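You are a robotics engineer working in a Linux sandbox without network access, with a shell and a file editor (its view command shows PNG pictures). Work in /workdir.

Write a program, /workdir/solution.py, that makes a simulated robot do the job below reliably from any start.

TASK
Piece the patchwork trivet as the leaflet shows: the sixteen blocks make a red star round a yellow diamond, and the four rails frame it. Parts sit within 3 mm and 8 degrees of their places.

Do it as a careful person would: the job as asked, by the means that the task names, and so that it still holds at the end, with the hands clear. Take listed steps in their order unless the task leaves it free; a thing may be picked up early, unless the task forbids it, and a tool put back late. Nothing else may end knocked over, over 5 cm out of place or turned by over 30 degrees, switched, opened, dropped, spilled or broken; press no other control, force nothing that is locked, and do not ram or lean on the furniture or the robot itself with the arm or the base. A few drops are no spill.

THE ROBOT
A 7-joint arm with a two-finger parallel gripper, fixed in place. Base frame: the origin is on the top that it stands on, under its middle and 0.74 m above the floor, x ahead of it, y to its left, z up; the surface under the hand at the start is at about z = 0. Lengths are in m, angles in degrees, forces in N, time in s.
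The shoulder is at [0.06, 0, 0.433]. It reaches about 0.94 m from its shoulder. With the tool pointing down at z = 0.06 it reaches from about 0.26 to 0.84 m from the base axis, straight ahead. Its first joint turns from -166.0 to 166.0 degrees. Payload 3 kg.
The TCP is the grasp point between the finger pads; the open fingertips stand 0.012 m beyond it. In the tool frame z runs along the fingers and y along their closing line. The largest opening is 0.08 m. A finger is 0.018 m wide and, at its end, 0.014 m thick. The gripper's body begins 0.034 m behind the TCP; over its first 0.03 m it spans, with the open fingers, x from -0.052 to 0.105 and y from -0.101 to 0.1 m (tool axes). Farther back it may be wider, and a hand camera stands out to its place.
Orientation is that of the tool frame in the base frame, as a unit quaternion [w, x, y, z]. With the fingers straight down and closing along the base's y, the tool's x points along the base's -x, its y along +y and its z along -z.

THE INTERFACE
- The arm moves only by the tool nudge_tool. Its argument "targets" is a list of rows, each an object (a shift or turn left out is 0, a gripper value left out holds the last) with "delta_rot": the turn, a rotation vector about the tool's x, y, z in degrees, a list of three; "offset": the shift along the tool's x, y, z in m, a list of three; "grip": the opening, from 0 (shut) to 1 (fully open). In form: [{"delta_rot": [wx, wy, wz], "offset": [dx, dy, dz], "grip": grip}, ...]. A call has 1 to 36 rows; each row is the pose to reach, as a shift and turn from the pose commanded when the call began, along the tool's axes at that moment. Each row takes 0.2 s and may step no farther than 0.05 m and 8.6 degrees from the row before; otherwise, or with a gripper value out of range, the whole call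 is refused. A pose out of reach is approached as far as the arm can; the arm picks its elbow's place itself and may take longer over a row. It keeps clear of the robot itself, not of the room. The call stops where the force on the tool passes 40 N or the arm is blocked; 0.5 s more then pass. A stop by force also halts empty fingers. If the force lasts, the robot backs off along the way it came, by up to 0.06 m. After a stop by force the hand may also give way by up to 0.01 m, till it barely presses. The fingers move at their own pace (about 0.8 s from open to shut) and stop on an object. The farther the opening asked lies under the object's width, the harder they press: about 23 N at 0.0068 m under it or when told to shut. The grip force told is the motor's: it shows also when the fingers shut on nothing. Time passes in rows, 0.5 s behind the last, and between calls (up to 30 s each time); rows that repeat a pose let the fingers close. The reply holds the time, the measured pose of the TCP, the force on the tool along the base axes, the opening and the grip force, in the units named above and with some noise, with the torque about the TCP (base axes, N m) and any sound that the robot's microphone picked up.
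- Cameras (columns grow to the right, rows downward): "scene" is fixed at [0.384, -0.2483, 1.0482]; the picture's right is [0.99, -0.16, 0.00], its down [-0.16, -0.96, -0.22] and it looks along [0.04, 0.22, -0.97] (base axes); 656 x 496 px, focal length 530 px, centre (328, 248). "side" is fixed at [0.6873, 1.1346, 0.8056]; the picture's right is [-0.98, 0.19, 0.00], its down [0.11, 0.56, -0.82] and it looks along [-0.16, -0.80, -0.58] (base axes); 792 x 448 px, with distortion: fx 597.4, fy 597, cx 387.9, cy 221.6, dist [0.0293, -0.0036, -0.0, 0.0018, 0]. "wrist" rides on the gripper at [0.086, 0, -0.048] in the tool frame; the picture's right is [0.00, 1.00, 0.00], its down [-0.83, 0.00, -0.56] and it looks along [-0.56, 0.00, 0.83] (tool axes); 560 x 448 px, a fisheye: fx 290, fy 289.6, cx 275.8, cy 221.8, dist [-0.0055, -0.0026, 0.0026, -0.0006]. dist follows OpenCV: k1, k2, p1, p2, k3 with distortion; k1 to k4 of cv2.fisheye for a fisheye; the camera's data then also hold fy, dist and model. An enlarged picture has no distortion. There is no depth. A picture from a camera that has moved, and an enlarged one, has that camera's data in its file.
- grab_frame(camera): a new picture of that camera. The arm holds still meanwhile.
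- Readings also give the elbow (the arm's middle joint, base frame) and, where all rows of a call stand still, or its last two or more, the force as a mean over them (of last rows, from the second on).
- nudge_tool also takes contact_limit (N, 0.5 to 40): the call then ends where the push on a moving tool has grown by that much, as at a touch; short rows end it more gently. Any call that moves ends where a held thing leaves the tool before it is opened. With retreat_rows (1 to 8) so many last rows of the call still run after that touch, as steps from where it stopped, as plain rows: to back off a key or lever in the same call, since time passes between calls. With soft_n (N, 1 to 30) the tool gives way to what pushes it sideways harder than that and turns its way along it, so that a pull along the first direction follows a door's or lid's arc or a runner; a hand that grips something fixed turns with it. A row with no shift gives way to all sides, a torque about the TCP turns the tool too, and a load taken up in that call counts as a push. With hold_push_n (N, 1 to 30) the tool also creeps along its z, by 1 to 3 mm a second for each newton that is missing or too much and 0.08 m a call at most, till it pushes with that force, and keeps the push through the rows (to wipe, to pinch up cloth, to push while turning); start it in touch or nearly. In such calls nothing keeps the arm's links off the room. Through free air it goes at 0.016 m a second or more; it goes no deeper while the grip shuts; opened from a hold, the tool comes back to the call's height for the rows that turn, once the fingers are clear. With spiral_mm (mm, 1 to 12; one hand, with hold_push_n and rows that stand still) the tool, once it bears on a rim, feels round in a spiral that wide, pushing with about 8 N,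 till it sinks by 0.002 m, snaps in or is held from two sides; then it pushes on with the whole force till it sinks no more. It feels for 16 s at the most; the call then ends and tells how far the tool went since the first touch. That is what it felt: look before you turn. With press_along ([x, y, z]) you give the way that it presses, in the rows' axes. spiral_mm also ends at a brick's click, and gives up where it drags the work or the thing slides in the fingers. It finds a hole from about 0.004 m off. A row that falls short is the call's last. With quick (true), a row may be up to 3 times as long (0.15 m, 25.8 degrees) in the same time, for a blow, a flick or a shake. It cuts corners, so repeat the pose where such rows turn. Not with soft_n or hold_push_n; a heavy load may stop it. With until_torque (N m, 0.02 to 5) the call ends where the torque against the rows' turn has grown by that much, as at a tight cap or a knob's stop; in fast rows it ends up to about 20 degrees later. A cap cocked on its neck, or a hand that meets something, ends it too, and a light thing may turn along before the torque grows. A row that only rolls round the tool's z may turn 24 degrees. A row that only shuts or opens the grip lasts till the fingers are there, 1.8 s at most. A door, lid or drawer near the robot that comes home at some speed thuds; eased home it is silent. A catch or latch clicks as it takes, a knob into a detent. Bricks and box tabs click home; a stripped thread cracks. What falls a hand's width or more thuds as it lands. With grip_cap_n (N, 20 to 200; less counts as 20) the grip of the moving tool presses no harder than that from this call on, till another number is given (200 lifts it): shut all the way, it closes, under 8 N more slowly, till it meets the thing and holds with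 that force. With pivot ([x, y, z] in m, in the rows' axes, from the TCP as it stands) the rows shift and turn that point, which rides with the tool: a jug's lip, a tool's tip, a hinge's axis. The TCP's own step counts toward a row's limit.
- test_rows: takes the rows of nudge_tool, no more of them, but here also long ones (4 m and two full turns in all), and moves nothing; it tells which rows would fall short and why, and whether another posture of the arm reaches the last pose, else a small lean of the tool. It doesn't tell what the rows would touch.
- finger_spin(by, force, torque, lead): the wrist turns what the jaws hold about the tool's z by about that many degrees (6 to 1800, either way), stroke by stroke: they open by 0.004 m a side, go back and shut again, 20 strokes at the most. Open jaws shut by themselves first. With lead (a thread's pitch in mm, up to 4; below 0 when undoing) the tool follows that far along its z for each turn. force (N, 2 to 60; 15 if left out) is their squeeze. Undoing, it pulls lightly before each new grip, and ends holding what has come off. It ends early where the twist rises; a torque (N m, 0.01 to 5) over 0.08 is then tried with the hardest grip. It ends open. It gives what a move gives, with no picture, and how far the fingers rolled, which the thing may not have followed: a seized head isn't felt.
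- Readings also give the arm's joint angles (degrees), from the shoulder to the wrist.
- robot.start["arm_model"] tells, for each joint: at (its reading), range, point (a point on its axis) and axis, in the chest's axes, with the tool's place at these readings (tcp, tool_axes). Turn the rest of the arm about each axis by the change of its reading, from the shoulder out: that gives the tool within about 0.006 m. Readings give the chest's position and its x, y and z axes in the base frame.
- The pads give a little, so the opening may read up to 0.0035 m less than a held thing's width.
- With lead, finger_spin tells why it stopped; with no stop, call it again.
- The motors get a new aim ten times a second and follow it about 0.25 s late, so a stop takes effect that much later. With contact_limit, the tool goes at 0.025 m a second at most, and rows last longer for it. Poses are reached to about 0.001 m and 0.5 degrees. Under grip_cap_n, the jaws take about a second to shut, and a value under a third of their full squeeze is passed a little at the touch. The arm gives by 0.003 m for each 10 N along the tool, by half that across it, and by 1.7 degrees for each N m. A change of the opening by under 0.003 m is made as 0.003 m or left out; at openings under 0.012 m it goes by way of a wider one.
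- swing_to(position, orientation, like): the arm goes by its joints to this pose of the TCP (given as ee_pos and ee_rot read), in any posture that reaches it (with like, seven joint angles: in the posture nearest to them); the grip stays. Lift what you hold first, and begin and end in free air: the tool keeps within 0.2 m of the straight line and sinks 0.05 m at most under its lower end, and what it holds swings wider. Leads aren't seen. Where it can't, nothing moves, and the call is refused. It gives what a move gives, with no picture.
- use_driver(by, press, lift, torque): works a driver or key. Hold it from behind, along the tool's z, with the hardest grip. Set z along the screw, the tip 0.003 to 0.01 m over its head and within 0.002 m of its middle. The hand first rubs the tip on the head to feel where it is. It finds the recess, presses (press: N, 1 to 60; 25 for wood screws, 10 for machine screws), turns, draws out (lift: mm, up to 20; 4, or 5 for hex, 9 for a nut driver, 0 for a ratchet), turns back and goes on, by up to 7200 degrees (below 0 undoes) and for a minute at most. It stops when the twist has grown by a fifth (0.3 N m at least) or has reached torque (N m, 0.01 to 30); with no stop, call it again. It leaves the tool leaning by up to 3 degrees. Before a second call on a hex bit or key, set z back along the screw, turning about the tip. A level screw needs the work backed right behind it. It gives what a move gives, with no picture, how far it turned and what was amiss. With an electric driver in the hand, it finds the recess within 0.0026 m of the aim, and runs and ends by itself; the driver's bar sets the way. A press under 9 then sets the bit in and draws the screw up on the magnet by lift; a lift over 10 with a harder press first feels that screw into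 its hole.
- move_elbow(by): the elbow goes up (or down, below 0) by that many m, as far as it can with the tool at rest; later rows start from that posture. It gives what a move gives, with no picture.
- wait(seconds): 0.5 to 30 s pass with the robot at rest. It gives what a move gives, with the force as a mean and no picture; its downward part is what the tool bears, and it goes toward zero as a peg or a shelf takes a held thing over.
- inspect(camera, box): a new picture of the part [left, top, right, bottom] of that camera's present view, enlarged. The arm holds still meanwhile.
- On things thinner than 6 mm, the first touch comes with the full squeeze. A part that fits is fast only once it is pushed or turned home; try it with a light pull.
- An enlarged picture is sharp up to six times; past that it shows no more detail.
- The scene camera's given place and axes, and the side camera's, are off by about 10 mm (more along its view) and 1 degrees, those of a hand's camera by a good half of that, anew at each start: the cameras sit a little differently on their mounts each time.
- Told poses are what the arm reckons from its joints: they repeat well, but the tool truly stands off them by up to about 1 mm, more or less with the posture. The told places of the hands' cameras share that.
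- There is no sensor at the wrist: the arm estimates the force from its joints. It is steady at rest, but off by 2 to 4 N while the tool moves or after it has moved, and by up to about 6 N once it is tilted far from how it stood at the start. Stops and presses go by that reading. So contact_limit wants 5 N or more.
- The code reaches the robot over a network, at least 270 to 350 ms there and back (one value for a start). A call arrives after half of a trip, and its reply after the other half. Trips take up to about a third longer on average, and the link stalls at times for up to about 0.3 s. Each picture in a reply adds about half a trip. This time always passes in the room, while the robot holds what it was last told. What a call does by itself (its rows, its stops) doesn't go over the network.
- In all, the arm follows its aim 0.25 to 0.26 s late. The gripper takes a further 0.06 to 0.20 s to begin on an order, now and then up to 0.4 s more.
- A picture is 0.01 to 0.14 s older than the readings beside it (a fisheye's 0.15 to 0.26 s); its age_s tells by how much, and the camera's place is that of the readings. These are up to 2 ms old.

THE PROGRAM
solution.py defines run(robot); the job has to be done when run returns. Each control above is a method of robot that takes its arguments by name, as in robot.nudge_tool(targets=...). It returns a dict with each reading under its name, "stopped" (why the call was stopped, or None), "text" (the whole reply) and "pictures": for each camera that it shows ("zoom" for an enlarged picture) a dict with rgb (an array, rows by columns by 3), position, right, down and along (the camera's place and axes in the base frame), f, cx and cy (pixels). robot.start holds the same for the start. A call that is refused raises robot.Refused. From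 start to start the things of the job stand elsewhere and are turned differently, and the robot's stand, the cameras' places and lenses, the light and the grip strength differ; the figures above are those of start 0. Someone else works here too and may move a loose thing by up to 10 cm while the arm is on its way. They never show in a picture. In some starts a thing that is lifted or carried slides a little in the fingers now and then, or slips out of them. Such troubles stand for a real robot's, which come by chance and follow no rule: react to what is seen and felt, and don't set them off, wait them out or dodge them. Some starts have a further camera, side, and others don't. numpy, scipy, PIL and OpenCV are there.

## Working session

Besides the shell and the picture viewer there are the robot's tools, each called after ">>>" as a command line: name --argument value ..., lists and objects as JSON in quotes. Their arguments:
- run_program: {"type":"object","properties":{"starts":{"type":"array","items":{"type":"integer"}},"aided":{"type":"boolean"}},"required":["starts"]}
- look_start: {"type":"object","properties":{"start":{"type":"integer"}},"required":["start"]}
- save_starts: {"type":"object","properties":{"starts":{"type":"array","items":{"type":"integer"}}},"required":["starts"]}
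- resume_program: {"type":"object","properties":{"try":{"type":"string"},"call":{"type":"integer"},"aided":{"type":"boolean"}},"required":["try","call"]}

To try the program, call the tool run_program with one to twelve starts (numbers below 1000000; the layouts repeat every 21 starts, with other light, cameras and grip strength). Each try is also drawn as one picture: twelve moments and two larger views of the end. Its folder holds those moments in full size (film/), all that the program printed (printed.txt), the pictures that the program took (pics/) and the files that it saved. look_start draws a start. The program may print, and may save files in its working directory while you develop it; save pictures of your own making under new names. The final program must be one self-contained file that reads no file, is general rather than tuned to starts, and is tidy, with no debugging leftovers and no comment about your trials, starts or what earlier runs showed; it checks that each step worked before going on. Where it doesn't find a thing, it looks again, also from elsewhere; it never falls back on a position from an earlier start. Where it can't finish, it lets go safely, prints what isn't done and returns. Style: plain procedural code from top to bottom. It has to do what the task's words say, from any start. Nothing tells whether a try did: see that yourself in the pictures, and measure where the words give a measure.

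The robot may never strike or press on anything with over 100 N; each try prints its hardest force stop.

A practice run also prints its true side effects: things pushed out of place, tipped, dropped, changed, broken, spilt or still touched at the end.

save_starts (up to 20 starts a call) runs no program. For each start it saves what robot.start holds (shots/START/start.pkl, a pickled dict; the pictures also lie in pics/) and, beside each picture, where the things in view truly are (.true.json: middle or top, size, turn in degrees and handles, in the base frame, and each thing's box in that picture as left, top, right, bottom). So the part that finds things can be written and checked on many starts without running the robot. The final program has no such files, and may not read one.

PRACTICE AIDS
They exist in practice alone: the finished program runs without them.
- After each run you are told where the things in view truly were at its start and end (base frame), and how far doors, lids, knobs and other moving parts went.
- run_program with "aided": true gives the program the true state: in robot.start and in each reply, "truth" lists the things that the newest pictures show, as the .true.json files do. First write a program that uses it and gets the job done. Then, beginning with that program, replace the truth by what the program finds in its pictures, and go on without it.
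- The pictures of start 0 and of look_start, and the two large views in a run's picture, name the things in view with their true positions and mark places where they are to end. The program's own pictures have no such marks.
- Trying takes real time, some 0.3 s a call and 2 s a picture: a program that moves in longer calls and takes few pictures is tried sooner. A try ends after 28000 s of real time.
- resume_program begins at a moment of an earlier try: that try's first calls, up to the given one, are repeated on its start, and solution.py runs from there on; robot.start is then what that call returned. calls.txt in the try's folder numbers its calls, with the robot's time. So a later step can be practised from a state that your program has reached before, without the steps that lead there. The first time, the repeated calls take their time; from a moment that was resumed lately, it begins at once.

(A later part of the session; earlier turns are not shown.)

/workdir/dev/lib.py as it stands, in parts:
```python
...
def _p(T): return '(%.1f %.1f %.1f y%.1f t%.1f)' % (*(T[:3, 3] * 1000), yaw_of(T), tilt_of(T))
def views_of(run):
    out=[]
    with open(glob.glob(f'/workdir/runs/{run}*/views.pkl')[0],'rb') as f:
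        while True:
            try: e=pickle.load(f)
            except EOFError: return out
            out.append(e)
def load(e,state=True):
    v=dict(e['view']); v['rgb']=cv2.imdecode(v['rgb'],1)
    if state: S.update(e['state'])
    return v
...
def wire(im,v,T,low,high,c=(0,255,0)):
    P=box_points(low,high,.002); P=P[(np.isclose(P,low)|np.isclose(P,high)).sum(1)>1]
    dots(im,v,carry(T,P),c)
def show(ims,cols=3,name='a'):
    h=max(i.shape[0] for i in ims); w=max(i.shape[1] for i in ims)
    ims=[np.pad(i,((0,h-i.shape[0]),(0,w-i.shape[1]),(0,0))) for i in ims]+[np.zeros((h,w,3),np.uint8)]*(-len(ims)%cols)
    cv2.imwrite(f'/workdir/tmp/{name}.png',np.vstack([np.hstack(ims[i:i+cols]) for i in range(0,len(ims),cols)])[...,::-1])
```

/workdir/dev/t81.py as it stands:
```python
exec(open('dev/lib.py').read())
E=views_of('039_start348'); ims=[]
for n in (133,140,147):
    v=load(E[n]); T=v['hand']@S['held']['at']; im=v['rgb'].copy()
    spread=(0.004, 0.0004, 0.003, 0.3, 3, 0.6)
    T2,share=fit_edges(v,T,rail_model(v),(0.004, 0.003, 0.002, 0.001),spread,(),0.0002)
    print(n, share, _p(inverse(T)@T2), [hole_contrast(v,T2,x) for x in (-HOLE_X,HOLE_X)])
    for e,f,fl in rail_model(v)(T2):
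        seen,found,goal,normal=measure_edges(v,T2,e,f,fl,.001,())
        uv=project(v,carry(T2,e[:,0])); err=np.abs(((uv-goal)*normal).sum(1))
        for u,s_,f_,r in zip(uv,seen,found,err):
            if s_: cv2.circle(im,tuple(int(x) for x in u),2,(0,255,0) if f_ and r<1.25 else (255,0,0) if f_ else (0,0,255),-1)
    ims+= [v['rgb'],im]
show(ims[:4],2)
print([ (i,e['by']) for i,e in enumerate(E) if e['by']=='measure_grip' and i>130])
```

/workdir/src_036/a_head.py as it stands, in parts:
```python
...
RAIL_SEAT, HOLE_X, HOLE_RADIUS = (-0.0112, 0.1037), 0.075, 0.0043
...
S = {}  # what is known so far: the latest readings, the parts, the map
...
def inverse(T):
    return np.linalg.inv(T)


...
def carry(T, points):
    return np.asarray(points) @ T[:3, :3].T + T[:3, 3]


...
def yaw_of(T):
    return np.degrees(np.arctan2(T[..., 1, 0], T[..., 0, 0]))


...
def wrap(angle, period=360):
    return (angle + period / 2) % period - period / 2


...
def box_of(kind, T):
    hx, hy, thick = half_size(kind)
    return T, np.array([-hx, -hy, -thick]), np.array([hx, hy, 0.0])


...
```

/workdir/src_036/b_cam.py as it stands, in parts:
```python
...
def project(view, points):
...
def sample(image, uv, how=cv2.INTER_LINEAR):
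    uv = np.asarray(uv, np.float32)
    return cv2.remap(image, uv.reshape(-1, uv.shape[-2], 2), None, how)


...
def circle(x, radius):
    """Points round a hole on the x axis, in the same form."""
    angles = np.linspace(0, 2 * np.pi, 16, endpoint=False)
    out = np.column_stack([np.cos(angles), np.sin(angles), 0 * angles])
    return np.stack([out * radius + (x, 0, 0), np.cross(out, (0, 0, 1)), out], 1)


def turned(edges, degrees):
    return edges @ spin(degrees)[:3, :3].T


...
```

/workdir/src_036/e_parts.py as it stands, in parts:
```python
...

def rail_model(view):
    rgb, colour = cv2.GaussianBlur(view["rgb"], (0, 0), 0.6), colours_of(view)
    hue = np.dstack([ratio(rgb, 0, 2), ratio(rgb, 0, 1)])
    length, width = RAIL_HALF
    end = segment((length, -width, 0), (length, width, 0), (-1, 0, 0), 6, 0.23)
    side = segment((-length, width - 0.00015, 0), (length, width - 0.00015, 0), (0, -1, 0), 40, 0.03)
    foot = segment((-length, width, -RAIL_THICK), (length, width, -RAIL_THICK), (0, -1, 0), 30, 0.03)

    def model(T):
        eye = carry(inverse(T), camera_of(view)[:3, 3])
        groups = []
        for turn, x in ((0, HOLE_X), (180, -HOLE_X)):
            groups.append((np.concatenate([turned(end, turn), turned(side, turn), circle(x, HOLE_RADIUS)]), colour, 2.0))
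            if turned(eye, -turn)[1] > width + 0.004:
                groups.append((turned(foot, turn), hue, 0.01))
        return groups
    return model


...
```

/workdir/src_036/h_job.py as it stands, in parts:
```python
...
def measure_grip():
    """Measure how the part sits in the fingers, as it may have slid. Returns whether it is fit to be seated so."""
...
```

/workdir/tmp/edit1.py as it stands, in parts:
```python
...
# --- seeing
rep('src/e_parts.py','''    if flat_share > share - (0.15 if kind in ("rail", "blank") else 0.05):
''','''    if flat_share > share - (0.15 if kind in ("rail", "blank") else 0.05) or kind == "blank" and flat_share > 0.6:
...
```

View /workdir/tmp/a.png

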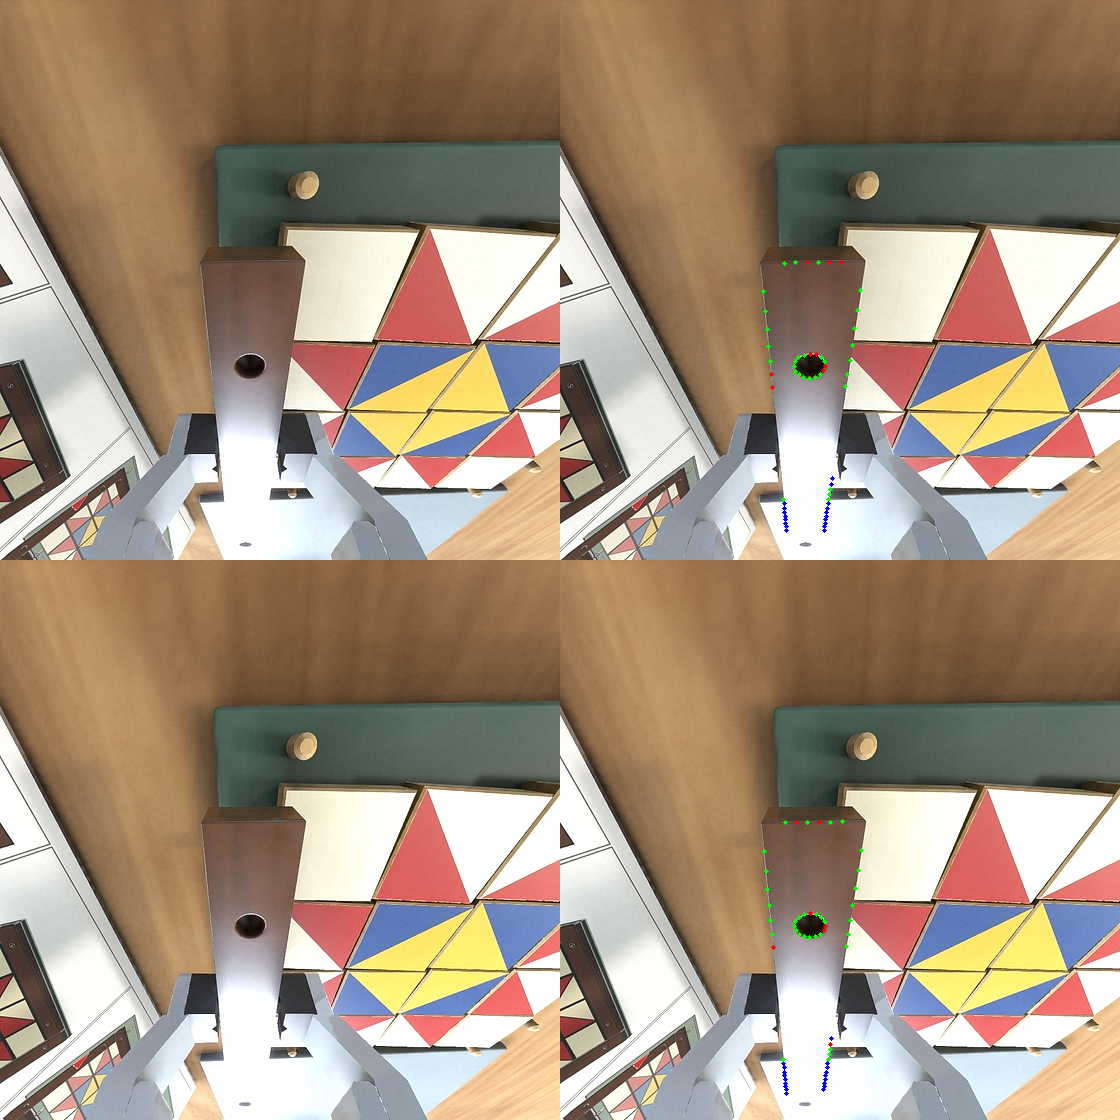

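```bash
cd /workdir && python - <<'E'
p='src/e_parts.py'; s=open(p).read()
old='''def rail_model(view):
'''
new='''def outside_glare(view, T, edges):
    """The edge points at which the picture is not burnt out on both sides."""
    sides = edges[:, 0] + np.array([-0.001, 0.001])[:, None, None] * edges[:, 2]
    return edges[sample(view["rgb"], project(view, carry(T, sides))).min((0, 2)) < 225]


def rail_model(view):
'''
assert s.count(old)==1
s=s.replace(old,new)
old='''            groups.append((np.concatenate([turned(end, turn), turned(side, turn), circle(x, HOLE_RADIUS)]), colour, 2.0))
'''
new='''            outline = outside_glare(view, T, turned(np.concatenate([end, side]), turn))
            groups.append((np.concatenate([outline, circle(x, HOLE_RADIUS)]), colour, 2.0))
'''
assert s.count(old)==1
s=s.replace(old,new)
open(p,'w').write(s)
E
python dev/t81.py; cat dev/shim.py | head -120
```

```text
133 0.8 (-1.6 -0.0 0.6 y0.2 t0.5) [np.float32(0.0), np.float32(2.2620256)]
140 0.8333333333333334 (-1.8 0.0 1.0 y0.0 t0.5) [np.float32(0.0), np.float32(2.2370462)]
147 0.7435897435897436 (-1.8 0.1 0.8 y-0.0 t0.7) [np.float32(0.0), np.float32(2.1676433)]
[(133, 'measure_grip'), (140, 'measure_grip'), (147, 'measure_grip'), (154, 'measure_grip'), (161, 'measure_grip'), (174, 'measure_grip'), (182, 'measure_grip'), (189, 'measure_grip'), (191, 'measure_grip'), (199, 'measure_grip'), (207, 'measure_grip'), (215, 'measure_grip'), (222, 'measure_grip'), (230, 'measure_grip'), (237, 'measure_grip'), (250, 'measure_grip'), (257, 'measure_grip'), (264, 'measure_grip'), (271, 'measure_grip'), (278, 'measure_grip'), (286, 'measure_grip'), (293, 'measure_grip'), (295, 'measure_grip'), (297, 'measure_grip'), (305, 'measure_grip'), (312, 'measure_grip'), (315, 'measure_grip'), (318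, 'measure_grip'), (320, 'measure_grip'), (325, 'measure_grip')]


# ---- development shim
import pickle as _pk, time as _tm, traceback as _tb
np.set_printoptions(precision=1, suppress=True, linewidth=170)
_OUT = open('out.txt', 'w'); _LOG = []; _T0 = _tm.time()
def say(*a): print('%4.0f|%5.0f' % (_tm.time() - _T0, S.get('clock', 0)), *a, file=_OUT, flush=True)
def _p(T): return '(%.1f %.1f %.1f y%.1f t%.1f)' % (*(T[:3, 3] * 1000), yaw_of(T), tilt_of(T))
_note, _look, _travel = note, look, travel
def note(reply):
    r = _note(reply); S['clock'] = reply['clock']; S['force'] = reply['ft_force']
    if r and 'by as much as was asked' not in r: say('STOPPED', r[:200], _p(S['hand']), reply['ft_force'])
    if reply.get('sound'): say('SOUND', reply['sound'])
    return r
def _state():
    import copy
    return copy.deepcopy({k: S[k] for k in ('mount', 'level', 'seats', 'parts', 'held', 'board', 'calibrated', 'joints', 'hand', 'opening', 'shift') if k in S})
def look(*a):
    v = _look(*a); v['n'] = len(_LOG)
    _LOG.append(None)
    with open('views.pkl', 'ab') as f:
        _pk.dump(dict(view={k: (cv2.imencode('.png', x)[1] if k == 'rgb' else x) for k, x in v.items()}, args=a, state=_state(), by=_tb.extract_stack()[-2].name), f)
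    return v
def travel(goal, joints):
    t = _tm.time()
    try: _travel(goal, joints)
    except Exception as e:
        say('travel failed', e, _p(goal), joints.round()); raise
    if np.abs(S['joints'] - joints).max() > 15: say('posture differs', joints.round(), S['joints'].round())
def _wrap(name, before=None, after=None):
    f = globals()[name]
    def g(*a, **k):
        if before: say(name, before(*a, **k))
        try: r = f(*a, **k)
        except Exception as e:
            say(name, 'raised', repr(e)[:300]); raise
        if after: say(name, '->', after(r, *a, **k))
        return r
    globals()[name] = g
def _g(T): return '(%.1f %.1f %.1f r%s)' % (*(T[:3, 3] * 1000), rotation_of(pose(turn=(180, 0, 0)) @ T).round(1))
def _parts(): return ' '.join(p['kind'][:2] + '(%.0f %.0f %.0f)' % tuple(p['at'][:3, 3] * 1000) for p in S['parts'])
def _dump(name):
    import copy
    _pk.dump({k: v for k, v in S.items() if k != 'robot'}, open(name, 'wb'))
_wrap('survey', None, lambda r: (_dump('S.pkl'), _p(S['board']), '%.4f' % S['level'], len(S['parts']), _parts())[1:])
_wrap('fill', lambda s: ('=========', [x is s for x in S['seats']].index(True), s['kind']))
_wrap('pick', lambda p, *a: (p['kind'], _p(p['at'])), lambda r, *a: (r, round(S['opening'], 4), _p(S['hand']), S['held'] and _g(S['held']['at'])))
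_wrap('look_at_part', None, lambda r, p: (r, 'v%d' % (len(_LOG) - 1), _p(p['at']), '%.2f' % p['doubt']))
_wrap('measure_grip', lambda: _g(S['held']['at']), lambda r: (bool(r), 'v%d' % (len(_LOG) - 1), _g(S['held']['at'])))
_wrap('close_on', None, lambda r, p, plan: (r, _p(p['at'])))
_wrap('turn_over', lambda: '')
_wrap('grip_gently', None, lambda r, w: (bool(r), round(S['opening'], 4)))
_wrap('move_out', lambda p: (p['kind'], _p(p['at'])))
_wrap('board_is_there', None, lambda r, v: (r, 'v%d' % v['n'], _p(S['board'])))
_wrap('lower_onto_seat', None, lambda r, s: (r, _p(S['hand']), S['held'] and _p(inverse(S['board'] @ s['at']) @ S['hand'] @ S['held']['at'])))
_wrap('touch_down', None, lambda r, *a: r and round(r * 1000, 1))
_wrap('let_go', None, lambda r, s: (r, 'v%d' % (len(_LOG) - 1)) if not r or s['kind']=='rail' else r)
_wrap('swing')
_wrap('sink_swaying', lambda h, r: (round(h * 1000, 1), r), lambda r, *a: (r and 'MISS', _p(S['hand']), S['force']))
_wrap('solve_mount', None, lambda r, *a: (len(a[0]), round(r[2] * 1000, 2)))
_feel = feel
def feel(goal, *a, **k):
    r = _feel(goal, *a, **k)
    if r and _tb.extract_stack()[-2].name in ('lower_onto_seat', 'slide_board'): say('MISS', _p(goal), _p(S['hand']), S['force'])
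    return r
_wrap('check_trivet', None, lambda r: ('v%d' % (len(_LOG) - 1), [int(s['filled']) for s in S['seats']]))
_wrap('set_aside', lambda *a: _p(S['hand']), lambda r, *a: (_p(S['hand']), S['parts'][-1]['kind'], _p(S['parts'][-1]['at'])))
_wrap('make_room', lambda s: [round(seating_costs(x, S['board'])[1].min(), 1) for x in s], lambda r, *a: _p(S['board']))
_wrap('slide_board', lambda s, h, j: (s * 1000, _p(h)))
_wrap('search_near', lambda p, *k: (k, np.array(p) * 1000), lambda r, p, *a: ('v%d' % (len(_LOG) - 1), [q['kind'] + _p(q['at']) for q in S['parts'] if apart(q['at'], pose(p)) < .13 and 'eye' in q][::-1][:3]))
_wrap('search_everywhere', lambda k: k, lambda r, *a: _parts())
_wrap('find_board_again', lambda: '', lambda r: _p(S['board']))
_wrap('recover', lambda: _p(S['hand']))
_wrap('fetch')
_wrap('press_home', None, lambda r, s: bool(r) if _tb.extract_stack()[-3].name != 'let_go' else '')
_wrap('go_above', None, lambda r, s: r)
_wrap('tumbled_block', None, lambda r, *a: r is not None and _p(r))
_wrap('fallen_rail', None, lambda r, *a: r is not None and _p(r))
_wrap('plan_drag', lambda p: (p['kind'], _p(p['at'])), lambda r, p: r and [_p(T) for T in r[0]])
_wrap('drag_out', None, lambda r, p: r)
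_wrap('try_to_fill')
_wrap('lay_flat', lambda: '')
_wrap('release', lambda *a: _p(S['hand']))
_run = run
def run(robot):
    try: _run(robot)
    except Exception:
        say(_tb.format_exc()); raise
    finally:
        _dump('Send.pkl')
    say('END')
```

```bash
cd /workdir && ls runs/*/views.pkl | wc -l; ls runs/*/views.pkl | sed 's/runs.//; s/_.*//' | uniq -c | tr '\n' ' '; nproc; cat > dev/t82.py <<'E'
import os
os.environ['OMP_NUM_THREADS']='1'; os.environ['OPENBLAS_NUM_THREADS']='1'
exec(open('dev/lib.py').read())
cv2.setNumThreads(1)
import copy, multiprocessing as mp
new_glare=outside_glare
def one(run):
    global outside_glare, look
    out=[]
    for n,e in enumerate(views_of(run)):
        st=e['state']
        if e['by']=='measure_grip' and st.get('held') and st['held']['kind']=='rail':
            res=[]
            for g in (lambda v,T,x:x, new_glare):
                outside_glare=g
                e2=copy.deepcopy(e); v=load(e2); look=lambda *a:v
                try: ok=measure_grip()
                except Exception as ex: ok=repr(ex)
                res.append((ok,S['held']['at'].copy()))
            out.append((run,n,res[0][0],res[1][0],(res[0][1]-res[1][1])[:3,3]*1000, wrap(yaw_of(inverse(res[0][1])@res[1][1]))))
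    return out
runs=[p.split('/')[1] for p in sorted(glob.glob('runs/0[23]*/views.pkl')) if p.split('/')[1]>='026']
with mp.Pool(4) as P: R=sum(P.map(one,runs),[])
print(len(R),'old ok',sum(r[2]==True for r in R),'new ok',sum(r[3]==True for r in R))
for r in R:
    if r[2]!=r[3] or np.abs(r[4]).max()>0.4 or r[3]!=True: print(r)
E
timeout 560 python dev/t82.py
```

```text
85
      1 013       1 014       2 015       2 016       2 017       1 019       2 020       4 021       5 023       1 024       1 025       1 026       6 027       8 028       8 030       6 031       8 032       3 033       8 034       8 035       1 038       6 039 2
452 old ok 433 new ok 451
('027_start106', 88, False, np.True_, array([-1.7, -0.3,  0.1]), np.float64(0.31058053564598254))
('027_start107', 74, False, np.True_, array([ 1.5, -0.1,  0.1]), np.float64(-0.20878882597176585))
('030_start138', 81, np.True_, np.True_, array([-0. , -0.1,  0.4]), np.float64(0.07813065226724802))
('032_start200', 121, np.True_, np.True_, array([0.1, 0.1, 0.4]), np.float64(-0.07752539912783618))
('032_start204', 115, np.True_, np.True_, array([ 0.3, -0.5, -4.5]), np.float64(0.3884200490693388))
('032_start204', 248, False, np.True_, array([ 2.3,  0.2, -0.5]), np.float64(-0.047387421289442955))
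('032_start208', 715, np.False_, np.False_, array([0., 0., 0.]), np.float64(0.0))
('039_start348', 133, False, np.True_, array([ 1.6, -0. ,  0.6]), np.float64(0.158890862366178))
('039_start348', 140, False, np.True_, array([1.8, 0. , 1. ]), np.float64(0.017573057934242797))
('039_start348', 147, False, np.True_, array([2.2, 0.1, 0.8]), np.float64(-0.04928012712741747))
('039_start348', 154, False, np.True_, array([2.1, 0.1, 0.9]), np.float64(0.02619478088038818))
('039_start348', 161, np.False_, np.True_, array([-0.1, -0. , -7.2]), np.float64(-0.08005509107755415))
('039_start348', 182, False, np.True_, array([2. , 0.1, 0.7]), np.float64(-0.04399132387055715))
('039_start348', 207, np.True_, np.True_, array([ 0. , -0.1, -0.4]), np.float64(0.07411740347001228))
('039_start348', 215, False, np.True_, array([1.5, 0.1, 1.3]), np.float64(-0.07474083801810139))
('039_start348', 230, False, np.True_, array([2.8, 0.1, 0.5]), np.float64(-0.040841214251315705))
('039_start348', 237, False, np.True_, array([1.9, 0.1, 0.9]), np.float64(-0.037994811480814406))
('039_start348', 250, False, np.True_, array([1.8, 0.1, 1. ]), np.float64(-0.011941956096535478))
('039_start348', 257, False, np.True_, array([2.4, 0.2, 0.9]), np.float64(-0.13678958511786732))
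('039_start348', 264, False, np.True_, array([2.7, 0.1, 0.3]), np.float64(-0.03204588155332999))
('039_start348', 271, False, np.True_, array([2.2, 0.1, 0.5]), np.float64(-0.010346421684857887))
('039_start348', 286, False, np.True_, array([2.2, 0.2, 1.1]), np.float64(-0.02675575110285422))
('039_start348', 293, np.True_, np.True_, array([-0.4,  0.1, -4.2]), np.float64(-0.15072045820431867))
('039_start348', 305, False, np.True_, array([2.4, 0. , 0.9]), np.float64(-0.06550032790289606))
```

```bash
cd /workdir && cat > dev/t83.py <<'E'
exec(open('dev/lib.py').read())
import copy
new_glare=outside_glare; ims=[]
for run,n in (('032_start204',115),('039_start348',161),('039_start348',293)):
    e=views_of(run)[n]; print(run,n,'prior',_p(e['state']['held']['at']))
    for g in (lambda v,T,x:x, new_glare):
        outside_glare=g
        v=load(copy.deepcopy(e)); look=lambda *a:v
        print('  ',measure_grip(),_p(S['held']['at']))
        im=v['rgb'].copy(); wire(im,v,*box_of('rail',v['hand']@S['held']['at'])); ims.append(im[150:,120:440])
show(ims,6)
E
python dev/t83.py
```

```text
032_start204 115 prior (-19.7 0.0 4.5 y0.0 t0.0)
   True (-19.7 -0.3 0.3 y0.2 t3.5)
   True (-19.9 0.2 4.8 y-0.2 t0.2)
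039_start348 161 prior (-39.7 0.0 4.3 y-0.0 t0.0)
   False (-40.8 0.0 -4.0 y-0.2 t6.5)
   True (-40.7 0.0 3.2 y-0.1 t0.7)
039_start348 293 prior (-40.2 0.0 5.3 y0.0 t0.0)
   True (-42.1 0.0 0.1 y-0.1 t4.5)
   True (-41.7 -0.1 4.3 y0.0 t0.6)
```

View /workdir/tmp/a.png

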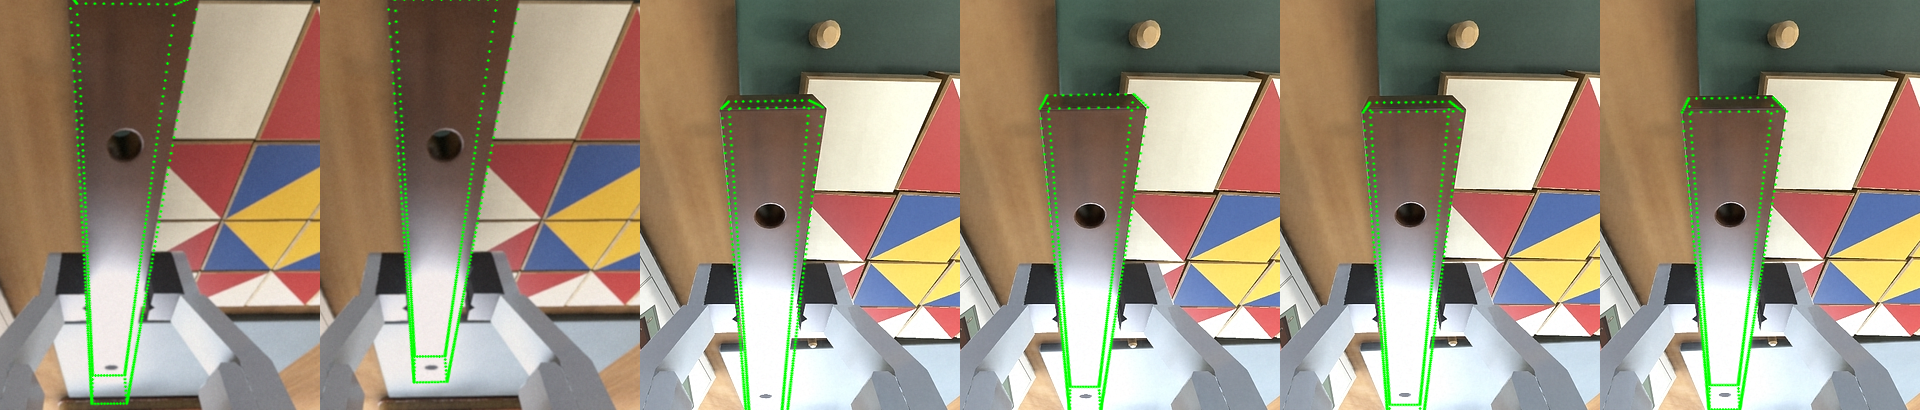

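```bash
cd /workdir && awk '/========= 16/,/========= 17/' runs/039_start348/out.txt | grep -E "pick|measure_grip|lower_onto|make_room|slide_board|Trouble|=====" | head -70 | cut -c1-170
```

```text
(no output)
```

```bash
cd /workdir && cat src/f_arm.py
```

```text
# ---------------------------------------------------------------- the arm's kinematics

def load_arm(start):
    model, chest = start["arm_model"], np.array(start["chest position"])
    points, axes = np.array(model["point"]) + chest, np.array(model["axis"])
    axes /= np.linalg.norm(axes, axis=1, keepdims=True)
    twists = np.zeros((7, 4, 4))
    for twist, point, axis in zip(twists, points, axes):
        twist[:3, :3], twist[:3, 3] = np.cross(np.eye(3), axis), np.cross(point, axis)
    tool = pose(model["tcp"] + chest)
    tool[:3, :3] = Rotation.from_matrix(np.transpose(model["tool_axes"])).as_matrix()
    wrist, forearm, across = points[4], -axes[4], axes[5]
    balls = [(4, wrist + forearm * a + across * b, r) for a, b, r in (
        (0, 0, 0.056), (0, 0.075, 0.058), (0.08, 0.09, 0.046), (0.16, 0.07, 0.05), (0.24, 0.01, 0.06), (0.33, 0, 0.062))]
    balls += [(6, carry(tool, at), r) for *at, r in (
        (0, 0, -0.14, 0.047), (0, 0, -0.2, 0.047), (0, 0, -0.255, 0.047), (0.03, -0.06, -0.135, 0.034))]
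    S["arm"] = {"points": points, "axes": axes, "twists": twists, "tool": tool, "balls": balls,
                "at": np.array(model["at"]), "limits": np.transpose(model["range"])}


def chain(joints):
    """For joint angles (N, 7): how each link has moved from the model's posture, and the hand's pose."""
    arm, T, links = S["arm"], np.eye(4), []
    for twist, angle in zip(arm["twists"], np.radians(joints - arm["at"]).T[..., None, None]):
        T = T @ (np.eye(4) + np.sin(angle) * twist + (1 - np.cos(angle)) * (twist @ twist))
        links.append(T)
    return links, T @ arm["tool"]


def solve_arm(hands, joints, elbow_up=False):
    """Joint angles near the given ones that reach the poses and keep off the limits, and which of them do."""
    arm = S["arm"]
    low, high = arm["limits"] + [[8], [-8]]
    upright = np.array([0, 0, 2e-5, 0, 0, 0, 0])
    for step in range(30):
        links, reached = chain(joints)
        turn = Rotation.from_matrix(hands[:, :3, :3] @ reached[:, :3, :3].transpose(0, 2, 1)).as_rotvec()
        error = np.hstack([hands[:, :3, 3] - reached[:, :3, 3], 0.3 * turn])
        axes = np.stack([T[:, :3, :3] @ axis for T, axis in zip(links, arm["axes"])], 1)
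        points = np.stack([T[:, :3, :3] @ point + T[:, :3, 3] for T, point in zip(links, arm["points"])], 1)
        slopes = np.concatenate([np.cross(axes, reached[:, None, :3, 3] - points), 0.3 * axes], 2)
        excess = np.radians(np.clip(joints, low, high) - joints)
        pull = upright * (elbow_up and step < 22)
        weight = 0.02 * (excess != 0) + pull + (2e-3 if step < 8 else 1e-4)
        wish = slopes @ error[..., None] + (0.02 * excess - pull * np.radians(joints))[..., None]
        change = np.linalg.solve(slopes @ slopes.transpose(0, 2, 1) + weight[..., None] * np.eye(7), wish)[..., 0]
        joints = joints + np.degrees(change) / np.maximum(1, np.abs(change).max(1, keepdims=True) / 0.4)
    return joints, (np.abs(error).max(1) < 0.001) & (np.abs(excess).max(1) < 0.06)


def first_guesses(hands):
    """Postures to solve from: the plain one, with the last joint wound either way, and the wrist flipped either way."""
    angle, guesses = azimuth(hands[:, :3, 3]), []
    for aside, flip, wound in ((0, 0, 20), (0, 0, -110), (20, 145, -45), (-20, -145, -45)):
        last = wrap(angle + aside + 180 - yaw_of(hands) - flip - wound / 2 + 22) + wound / 2 - 22
        guesses.append(np.column_stack(np.broadcast_arrays(angle + aside, 30, 0, 135, flip, 20, last)))
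    return np.array(guesses, float)


# ---------------------------------------------------------------- room round the hand

BODY_POINTS = np.vstack([box_points(low, high, 0.019) for low, high in HAND_BOXES])
FINGER_POINTS = np.vstack([box_points((-0.009, 0, -0.009), (0.009, 0.0145, TIP), 0.009),
                           box_points((-0.0105, 0.01, -0.034), (0.0105, 0.027, -0.017), 0.018)])


def part_points(kind, T):
    return carry(T, box_points(*box_of(kind, T)[1:], 0.015))


def finger_points(hands, opening):
    finger = FINGER_POINTS + np.reshape(opening, (-1, 1, 1)) * (0, 0.5, 0)
    return carry_all(hands, np.concatenate([finger, finger * (1, -1, 1)], 1))


def stand_distance(points):
    column = np.hypot(radius_of(points), np.maximum(points[..., 2] - SHOULDER[2], 0)) - COLUMN_RADIUS
    pedestal = np.maximum(np.linalg.norm(points[..., :2], axis=-1) - PEDESTAL_RADIUS, points[..., 2] - PLATE[0][2])
    return np.minimum.reduce([box_distance(points, np.eye(4), *np.array(PLATE)), column, pedestal])


def board_boxes(board):
    boxes = [(board, np.array([-BOARD_HALF, -BOARD_HALF, -BOARD_THICK]), np.array([BOARD_HALF, BOARD_HALF, 0]))]
    for (x, y), (radius, height, _) in free_pegs():
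        r = radius + 0.001
        boxes.append((board @ pose((x, y, 0)), np.array([-r, -r, 0]), np.array([r, r, height])))
    return boxes + seated_boxes(board)


def loose_boxes(but=None):
    boxes = (box_of(part["kind"], part["at"]) for part in S["parts"] if part is not but)
    return [(T, low - 0.0015, high + 0.0015) for T, low, high in boxes]


def low_distance(points, boxes):
    """Distance from each point to the nearest of the boxes, where it is under 0.03."""
    flat = points.reshape(-1, 3)
    distance = np.full(len(flat), 0.03)
    index = np.flatnonzero(flat[:, 2] < 0.085)
    x, y = flat[index, 0], flat[index, 1]
    for T, low, high in boxes:
        reach = np.linalg.norm(low) + 0.03
        near = index[(abs(x - T[0, 3]) < reach) & (abs(y - T[1, 3]) < reach)]
        if len(near):
            distance[near] = np.minimum(distance[near], box_distance(flat[near], T, low, high))
    return distance.reshape(points.shape[:-1])


def hand_room(hands, opening, load=None, touching=False, target=None, board=None):
    """Spare room round the hand's body with its load, and round the fingers, for each pose.

    load holds points of the carried part in the hand's frame; when touching, it may rest on low things.
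    target is the loose part that the fingers go for; where it lies within a tall thing, the map is blurred.
    The map's heights are discounted by S["discount"].
    """
    boxes = board_boxes(S["board"] if board is None else board) if "board" in S else []
    others = boxes + loose_boxes(target)
    wary = 0.0 if S["calibrated"] else 0.015
    points = carry_all(hands, BODY_POINTS)
    body = np.minimum.reduce([low_distance(points, boxes + loose_boxes()) - 0.004, floor_distance(points) - 0.004,
                              tall_distance(points + (0, 0, S["discount"])) - 0.007 - wary, stand_distance(points) - 0.004]).min(1)
    if load is not None:
        points = carry_all(hands, load)
        blur = max(0.006, 0.002 - tall_distance(part_points(target["kind"], target["at"])).min()) if target else 0.006
        body = np.minimum(body, np.minimum(tall_distance(points) + blur * touching, stand_distance(points) - 0.003).min(1))
        if not touching:
            body = np.minimum(body, np.minimum(low_distance(points, others), floor_distance(points)).min(1) - 0.004)
    points = finger_points(hands, opening)
    fingers = np.minimum.reduce([low_distance(points, others), points[..., 2],
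                                 tall_distance(points) + 0.003 - wary, stand_distance(points) - 0.004]).min(1)
    return body, fingers


def arm_room(joints):
    links, _ = chain(joints)
    room = np.inf
    for link, centre, radius in S["arm"]["balls"]:
        points = links[link][:, :3, :3] @ centre + links[link][:, :3, 3]
        room = np.minimum(room, np.minimum(tall_distance(points) - 0.012, stand_distance(points)) - radius)
    return room


def rate_ways(ways, opening, load=None, target=None, board=None):
    """How awkward each way is (inf if it cannot be done), and the joint angles at its start.

    A way is a few hand poses joined by straight moves, from free air down to the work.
    Poses that have failed before are shunned.
    """
    ways = np.asarray(ways)
    count = len(ways)
    opening = np.broadcast_to(opening, count)
    load = None if load is None else np.broadcast_to(load, (count, *load.shape[-2:]))
    body, fingers, alive = np.full(count, np.inf), np.full(count, np.inf), np.arange(count)
    cost, start = np.full(count, np.inf), np.zeros((count, 7))
    for k in reversed(range(ways.shape[1])):
        room = hand_room(ways[alive, k], opening[alive], None if load is None else load[alive], k > 0, target, board)
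        body[alive], fingers[alive] = np.minimum(body[alive], room[0]), np.minimum(fingers[alive], room[1])
        alive = alive[(body[alive] > 0) & (fingers[alive] > 0)]
        if not len(alive):
            return cost, start
    guesses = first_guesses(ways[alive, -1])
    tiled = np.tile(ways[alive], (len(guesses), 1, 1, 1))
    joints, good = solve_arm(tiled[:, -1], guesses.reshape(-1, 7), elbow_up=True)
    room = arm_room(joints)
    for k in reversed(range(ways.shape[1] - 1)):
        before = joints
        joints, reached = solve_arm(tiled[:, k], joints)
        good &= reached & (np.abs(joints - before).max(1) < 30)
        room = np.minimum(room, arm_room(joints))
    margin = np.abs(joints[:, None] - S["arm"]["limits"]).min((1, 2))
    posture = np.abs(joints[:, 2]) / 25 + np.abs(joints[:, 4]) / 100 + np.clip(1 - margin / 20, 0, 1) + np.clip(1 - room / 0.02, 0, 1)
    posture = np.where(good & (room > 0), posture, np.inf).reshape(len(guesses), -1)
    start[alive] = joints.reshape(len(guesses), -1, 7)[posture.argmin(0), np.arange(len(alive))]
    cost[alive] = posture.min(0) + np.clip(1 - body[alive] / 0.015, 0, 1) + np.clip(1 - fingers[alive] / 0.005, 0, 1)
    for shunned in S["shunned"]:
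        gap = np.abs(ways - shunned)[..., :3, :]
        cost += 2.5 * ((gap[..., 3].max(-1) < 0.012) & (gap[..., :3].max((-2, -1)) < 0.15)).any(1)
    return cost, start


# ---------------------------------------------------------------- moving

def note(reply):
    """Keep a reply's readings, in the frame that the hand camera's places are told in. Returns why it stopped."""
    w, x, y, z = reply["ee_rot"]
    hand = pose(reply["ee_pos"] + S["shift"])
    hand[:3, :3] = Rotation.from_quat([x, y, z, w]).as_matrix()
    S.update(hand=hand, joints=np.array(reply["joint angles"]), opening=reply["grip_width"])
    return reply["stopped"]


def holding():
    return S["opening"] > 0.008


def holding_edgewise():
    """Whether the fingers hold a rail by its two faces."""
    return S["held"]["kind"] == "rail" and S["opening"] < RAIL_THICK + 0.003


def note_move(reply):
    """The same after a move, which must not have cost the hand its part."""
    stopped = note(reply)
    if S["held"] and (not holding() or "left the tool" in (stopped or "")):
        raise Slipped("it slipped out of the fingers")
    return stopped


def rows_through(goals, step):
    rows, last = [], np.eye(4)
    for goal in inverse(S["hand"]) @ goals:
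        leg = inverse(last) @ goal
        count = int(max(np.linalg.norm(leg[:3, 3]) / step, np.linalg.norm(rotation_of(leg)) / 6)) + 1
        for share in np.arange(1, count + 1) / count:
            T = last @ pose(leg[:3, 3] * share, rotation_of(leg) * share)
            rows.append({"offset": T[:3, 3].tolist(), "delta_rot": rotation_of(T).tolist()})
        last = goal
    return rows


def move(*goals, step=0.02, **options):
    """Straight moves through the goals. Returns why the arm stopped short, if it did."""
    rows = rows_through(goals, step)
    stopped = note_move(S["robot"].nudge_tool(targets=rows[:36], **options))
    return move(goals[-1], step=step, **options) if len(rows) > 36 and not stopped else stopped


def feel(goal, force=7, step=0.0012):
    """A slow straight move that ends at a touch. Returns whether there was one: felt, or shown by the hand staying above the goal."""
    return bool(move(goal, step=step, contact_limit=force)) or S["hand"][2, 3] > goal[2, 3] + 0.0025


def set_grip(opening):
    return note(S["robot"].nudge_tool(targets=[{"grip": float(np.clip(opening / FULL_OPEN, 0, 1))}]))


def grip_gently(width):
    """Close in small steps, and shut all the way only on a thing at least this wide. Returns whether the fingers hold one.

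    Fingers that have missed would otherwise wedge it against its neighbours.
    """
    openings = np.linspace(S["opening"], width - 0.007, max(int((S["opening"] - width + 0.007) / 0.0035), 1) + 1)[1:]
    stopped = note(S["robot"].nudge_tool(targets=[{"grip": float(opening / FULL_OPEN)} for opening in openings]))
    return not stopped and S["opening"] > width - 0.004 and not set_grip(0) and S["opening"] > width - 0.004


def held_points():
    return part_points(S["held"]["kind"], S["held"]["at"]) if S["held"] else None


def room_along(postures):
    """Least spare room while the joints go straight from each posture to the next."""
    steps = [np.linspace(a, b, int((np.abs(b - a) * (1, 1, 1, 1, 0.5, 0.5, 0.25)).max()) + 2) for a, b in zip(postures, postures[1:])]
    joints = np.vstack(steps)
    body, fingers = hand_room(chain(joints)[1], S["opening"], held_points())
    return min(body.min(), fingers.min() - 0.004, arm_room(joints).min())


def route(start, end, rise, middle, timing):
    """Postures from start to end on which the hand keeps its height.

    It may rise on the way, keep to a middle radius, and turn early or late (timing under or over 1).
    """
    a, b = chain(np.array([start, end]))[1][:, :3, 3]
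    radii = radius_of(np.array([a, b]))
    legs = int(max(np.ptp(radii) / 0.15, abs(end[0] - start[0]) / 50, np.abs(end - start)[2:6].max() / 60)) + 1
    shares = np.linspace(0, 1, max(legs, 3 if middle or timing != 1 else 1) + 1)
    shares = shares if rise else shares[1:-1]
    if not len(shares):
        return [start, end]
    joints = start + (end - start) * shares[:, None]
    joints[:, 6] = start[6] + (end[6] - start[6]) * shares ** timing
    hands = chain(joints)[1]
    for hand, share in zip(hands, shares):
        radius = middle if middle and 0 < share < 1 else radii[0] + share * (radii[1] - radii[0])
        hand[:3, 3] = polar(radius, azimuth(hand[:3, 3]), a[2] + share * (b[2] - a[2]) + rise)
    return [start, *solve_arm(hands, joints)[0], end]


def swing(hand, posture):
    x, y, z, w = Rotation.from_matrix(hand[:3, :3]).as_quat().tolist()
    stopped = note_move(S["robot"].swing_to(position=(hand[:3, 3] - S["shift"]).tolist(), orientation=[w, x, y, z], like=posture.tolist()))
    if stopped:
        raise RuntimeError(stopped)


def rise_clear():
    """Go straight up until the fingers and their load are above the parts, as far as there is room overhead."""
    load = held_points()
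    lowest = carry(S["hand"], FINGER_POINTS if load is None else np.vstack([FINGER_POINTS, load]))[:, 2].min()
    hands = np.array([raised(S["hand"], height) for height in np.arange(0, max(LOW_TOP + 0.006 - lowest, 0) + 0.004, 0.005)])
    room = hand_room(hands, S["opening"], load, touching=True)[0]
    free = np.minimum.accumulate(room) > min(room[0], 0.001) - 0.001
    if free.sum() > 1:
        move(hands[free][-1], step=0.012)


def back_off():
    """Leave a cramped place by a short straight move, outwards or upwards. Returns whether there was room for one."""
    outward = np.array(polar(1, azimuth(S["hand"][:3, 3]), 0)) - (SHOULDER[0], 0, 0)
    steps = [(0.06, 0.015), (0.04, 0.04), (0, 0.05), (-0.04, 0.04)]
    for out, up in steps if radius_of(S["hand"][:3, 3]) < 0.4 else steps[::-1]:
        hands = np.array([pose((outward * out + (0, 0, up)) * share) @ S["hand"] for share in (0, 0.25, 0.5, 0.75, 1)])
        room = np.minimum(*hand_room(hands, S["opening"], held_points()))
        if room[1:].min() > min(room[0], 0.002) - 0.001:
            return not move(hands[-1], step=0.012, contact_limit=15)
    return False


def travel(goal, joints):
    """Go through free air to the goal in the given posture, as low as there is room for and the arm allows."""
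    rise_clear()
    rises = (0, 0.025, 0.06, 0.12, 0.2, 0.3)
    for attempt, lowest in enumerate((0, 1, 0, 2, 3)):
        if attempt in (2, 4):
            back_off()
        start = S["joints"]
        wanted = min(room_along([start, start]) - 0.002, room_along([joints, joints]) - 0.002, 0.006)
        routes = (route(start, joints, rise, middle, timing) for rise in rises[lowest:]
                  for middle in (None, 0.42, 0.32)[lowest % 2:] for timing in (1, 4, 0.25))
        postures = next((r for r in routes if room_along(r) > wanted), None)
        if postures is None:
            continue
        try:
            for posture, hand in zip(postures[1:], [*chain(np.array(postures))[1][1:-1], goal]):
                swing(hand, posture)
            return
        except S["robot"].Refused:
            continue
    S["shunned"].append(goal)
    raise RuntimeError("no free route")


def look(point=None, half=None):
    """A picture from the hand camera: all of it, or enlarged to what lies within half of the point."""
    if point is None:
        picture = S["robot"].grab_frame(camera="wrist")["pictures"]["wrist"]
    else:
        lens = dict(S["lens"], told=S["hand"] @ camera_on_hand())
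        rows, columns = lens["rgb"].shape[:2]
        centre = np.clip(project(lens, np.array(point)), 20, (columns - 20, rows - 20))
        span = max(47, lens["focal"][0] * np.arctan2(half, np.linalg.norm(camera_of(lens)[:3, 3] - point)))
        box = np.clip([centre - span, centre + span], 0, (columns, rows)).astype(int).ravel().tolist()
        picture = S["robot"].inspect(camera="wrist", box=box)["pictures"]["zoom"]
    view = make_view(picture, S["opening"])
    S["shift"] = S["shift"] + 0.15 * (view["hand"][:3, 3] - S["hand"][:3, 3])
    S["hand"] = view["hand"]
    return view


def viewing_pose(point, yaw, lean, distance):
    """The hand pose whose camera looks straight at the point."""
    hand = hand_pose((0, 0, 0), yaw, lean)
    return pose(point - carry(hand @ camera_on_hand(), (0, 0, distance))) @ hand


def nearly_at(hand):
    step = inverse(S["hand"]) @ hand
    return (np.linalg.norm(step[..., :3, 3], axis=-1) < 0.025) & (Rotation.from_matrix(step[..., :3, :3]).magnitude() < np.radians(22))


def detour(hands, joints):
    """What it costs to get to each pose; staying where the hand is counts as a gain."""
    return np.where(nearly_at(hands), -0.5, np.abs(joints - S["joints"]).max(1) / 300)


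def go_to_best(hands, costs):
    """Travel to the handiest of the poses that the arm can get to. Returns whether it did."""
    awkward, joints = rate_ways(np.array(hands)[:, None], S["opening"], held_points())
    total = awkward + costs + np.abs(joints - S["joints"]).max(1) / 200
    for index in np.argsort(total)[:4]:
        if np.isfinite(total[index]):
            try:
                travel(hands[index], joints[index])
                return True
            except Slipped:
                raise
            except RuntimeError:
                continue
    return False
```

```bash
cd /workdir && sed -i "s#runs/03\[2-9\]\*/views.pkl#runs/03[2-9]*/S.pkl#" dev/t84.py && timeout 560 python dev/t84.py
```

```text
790 old 406 new 406
```

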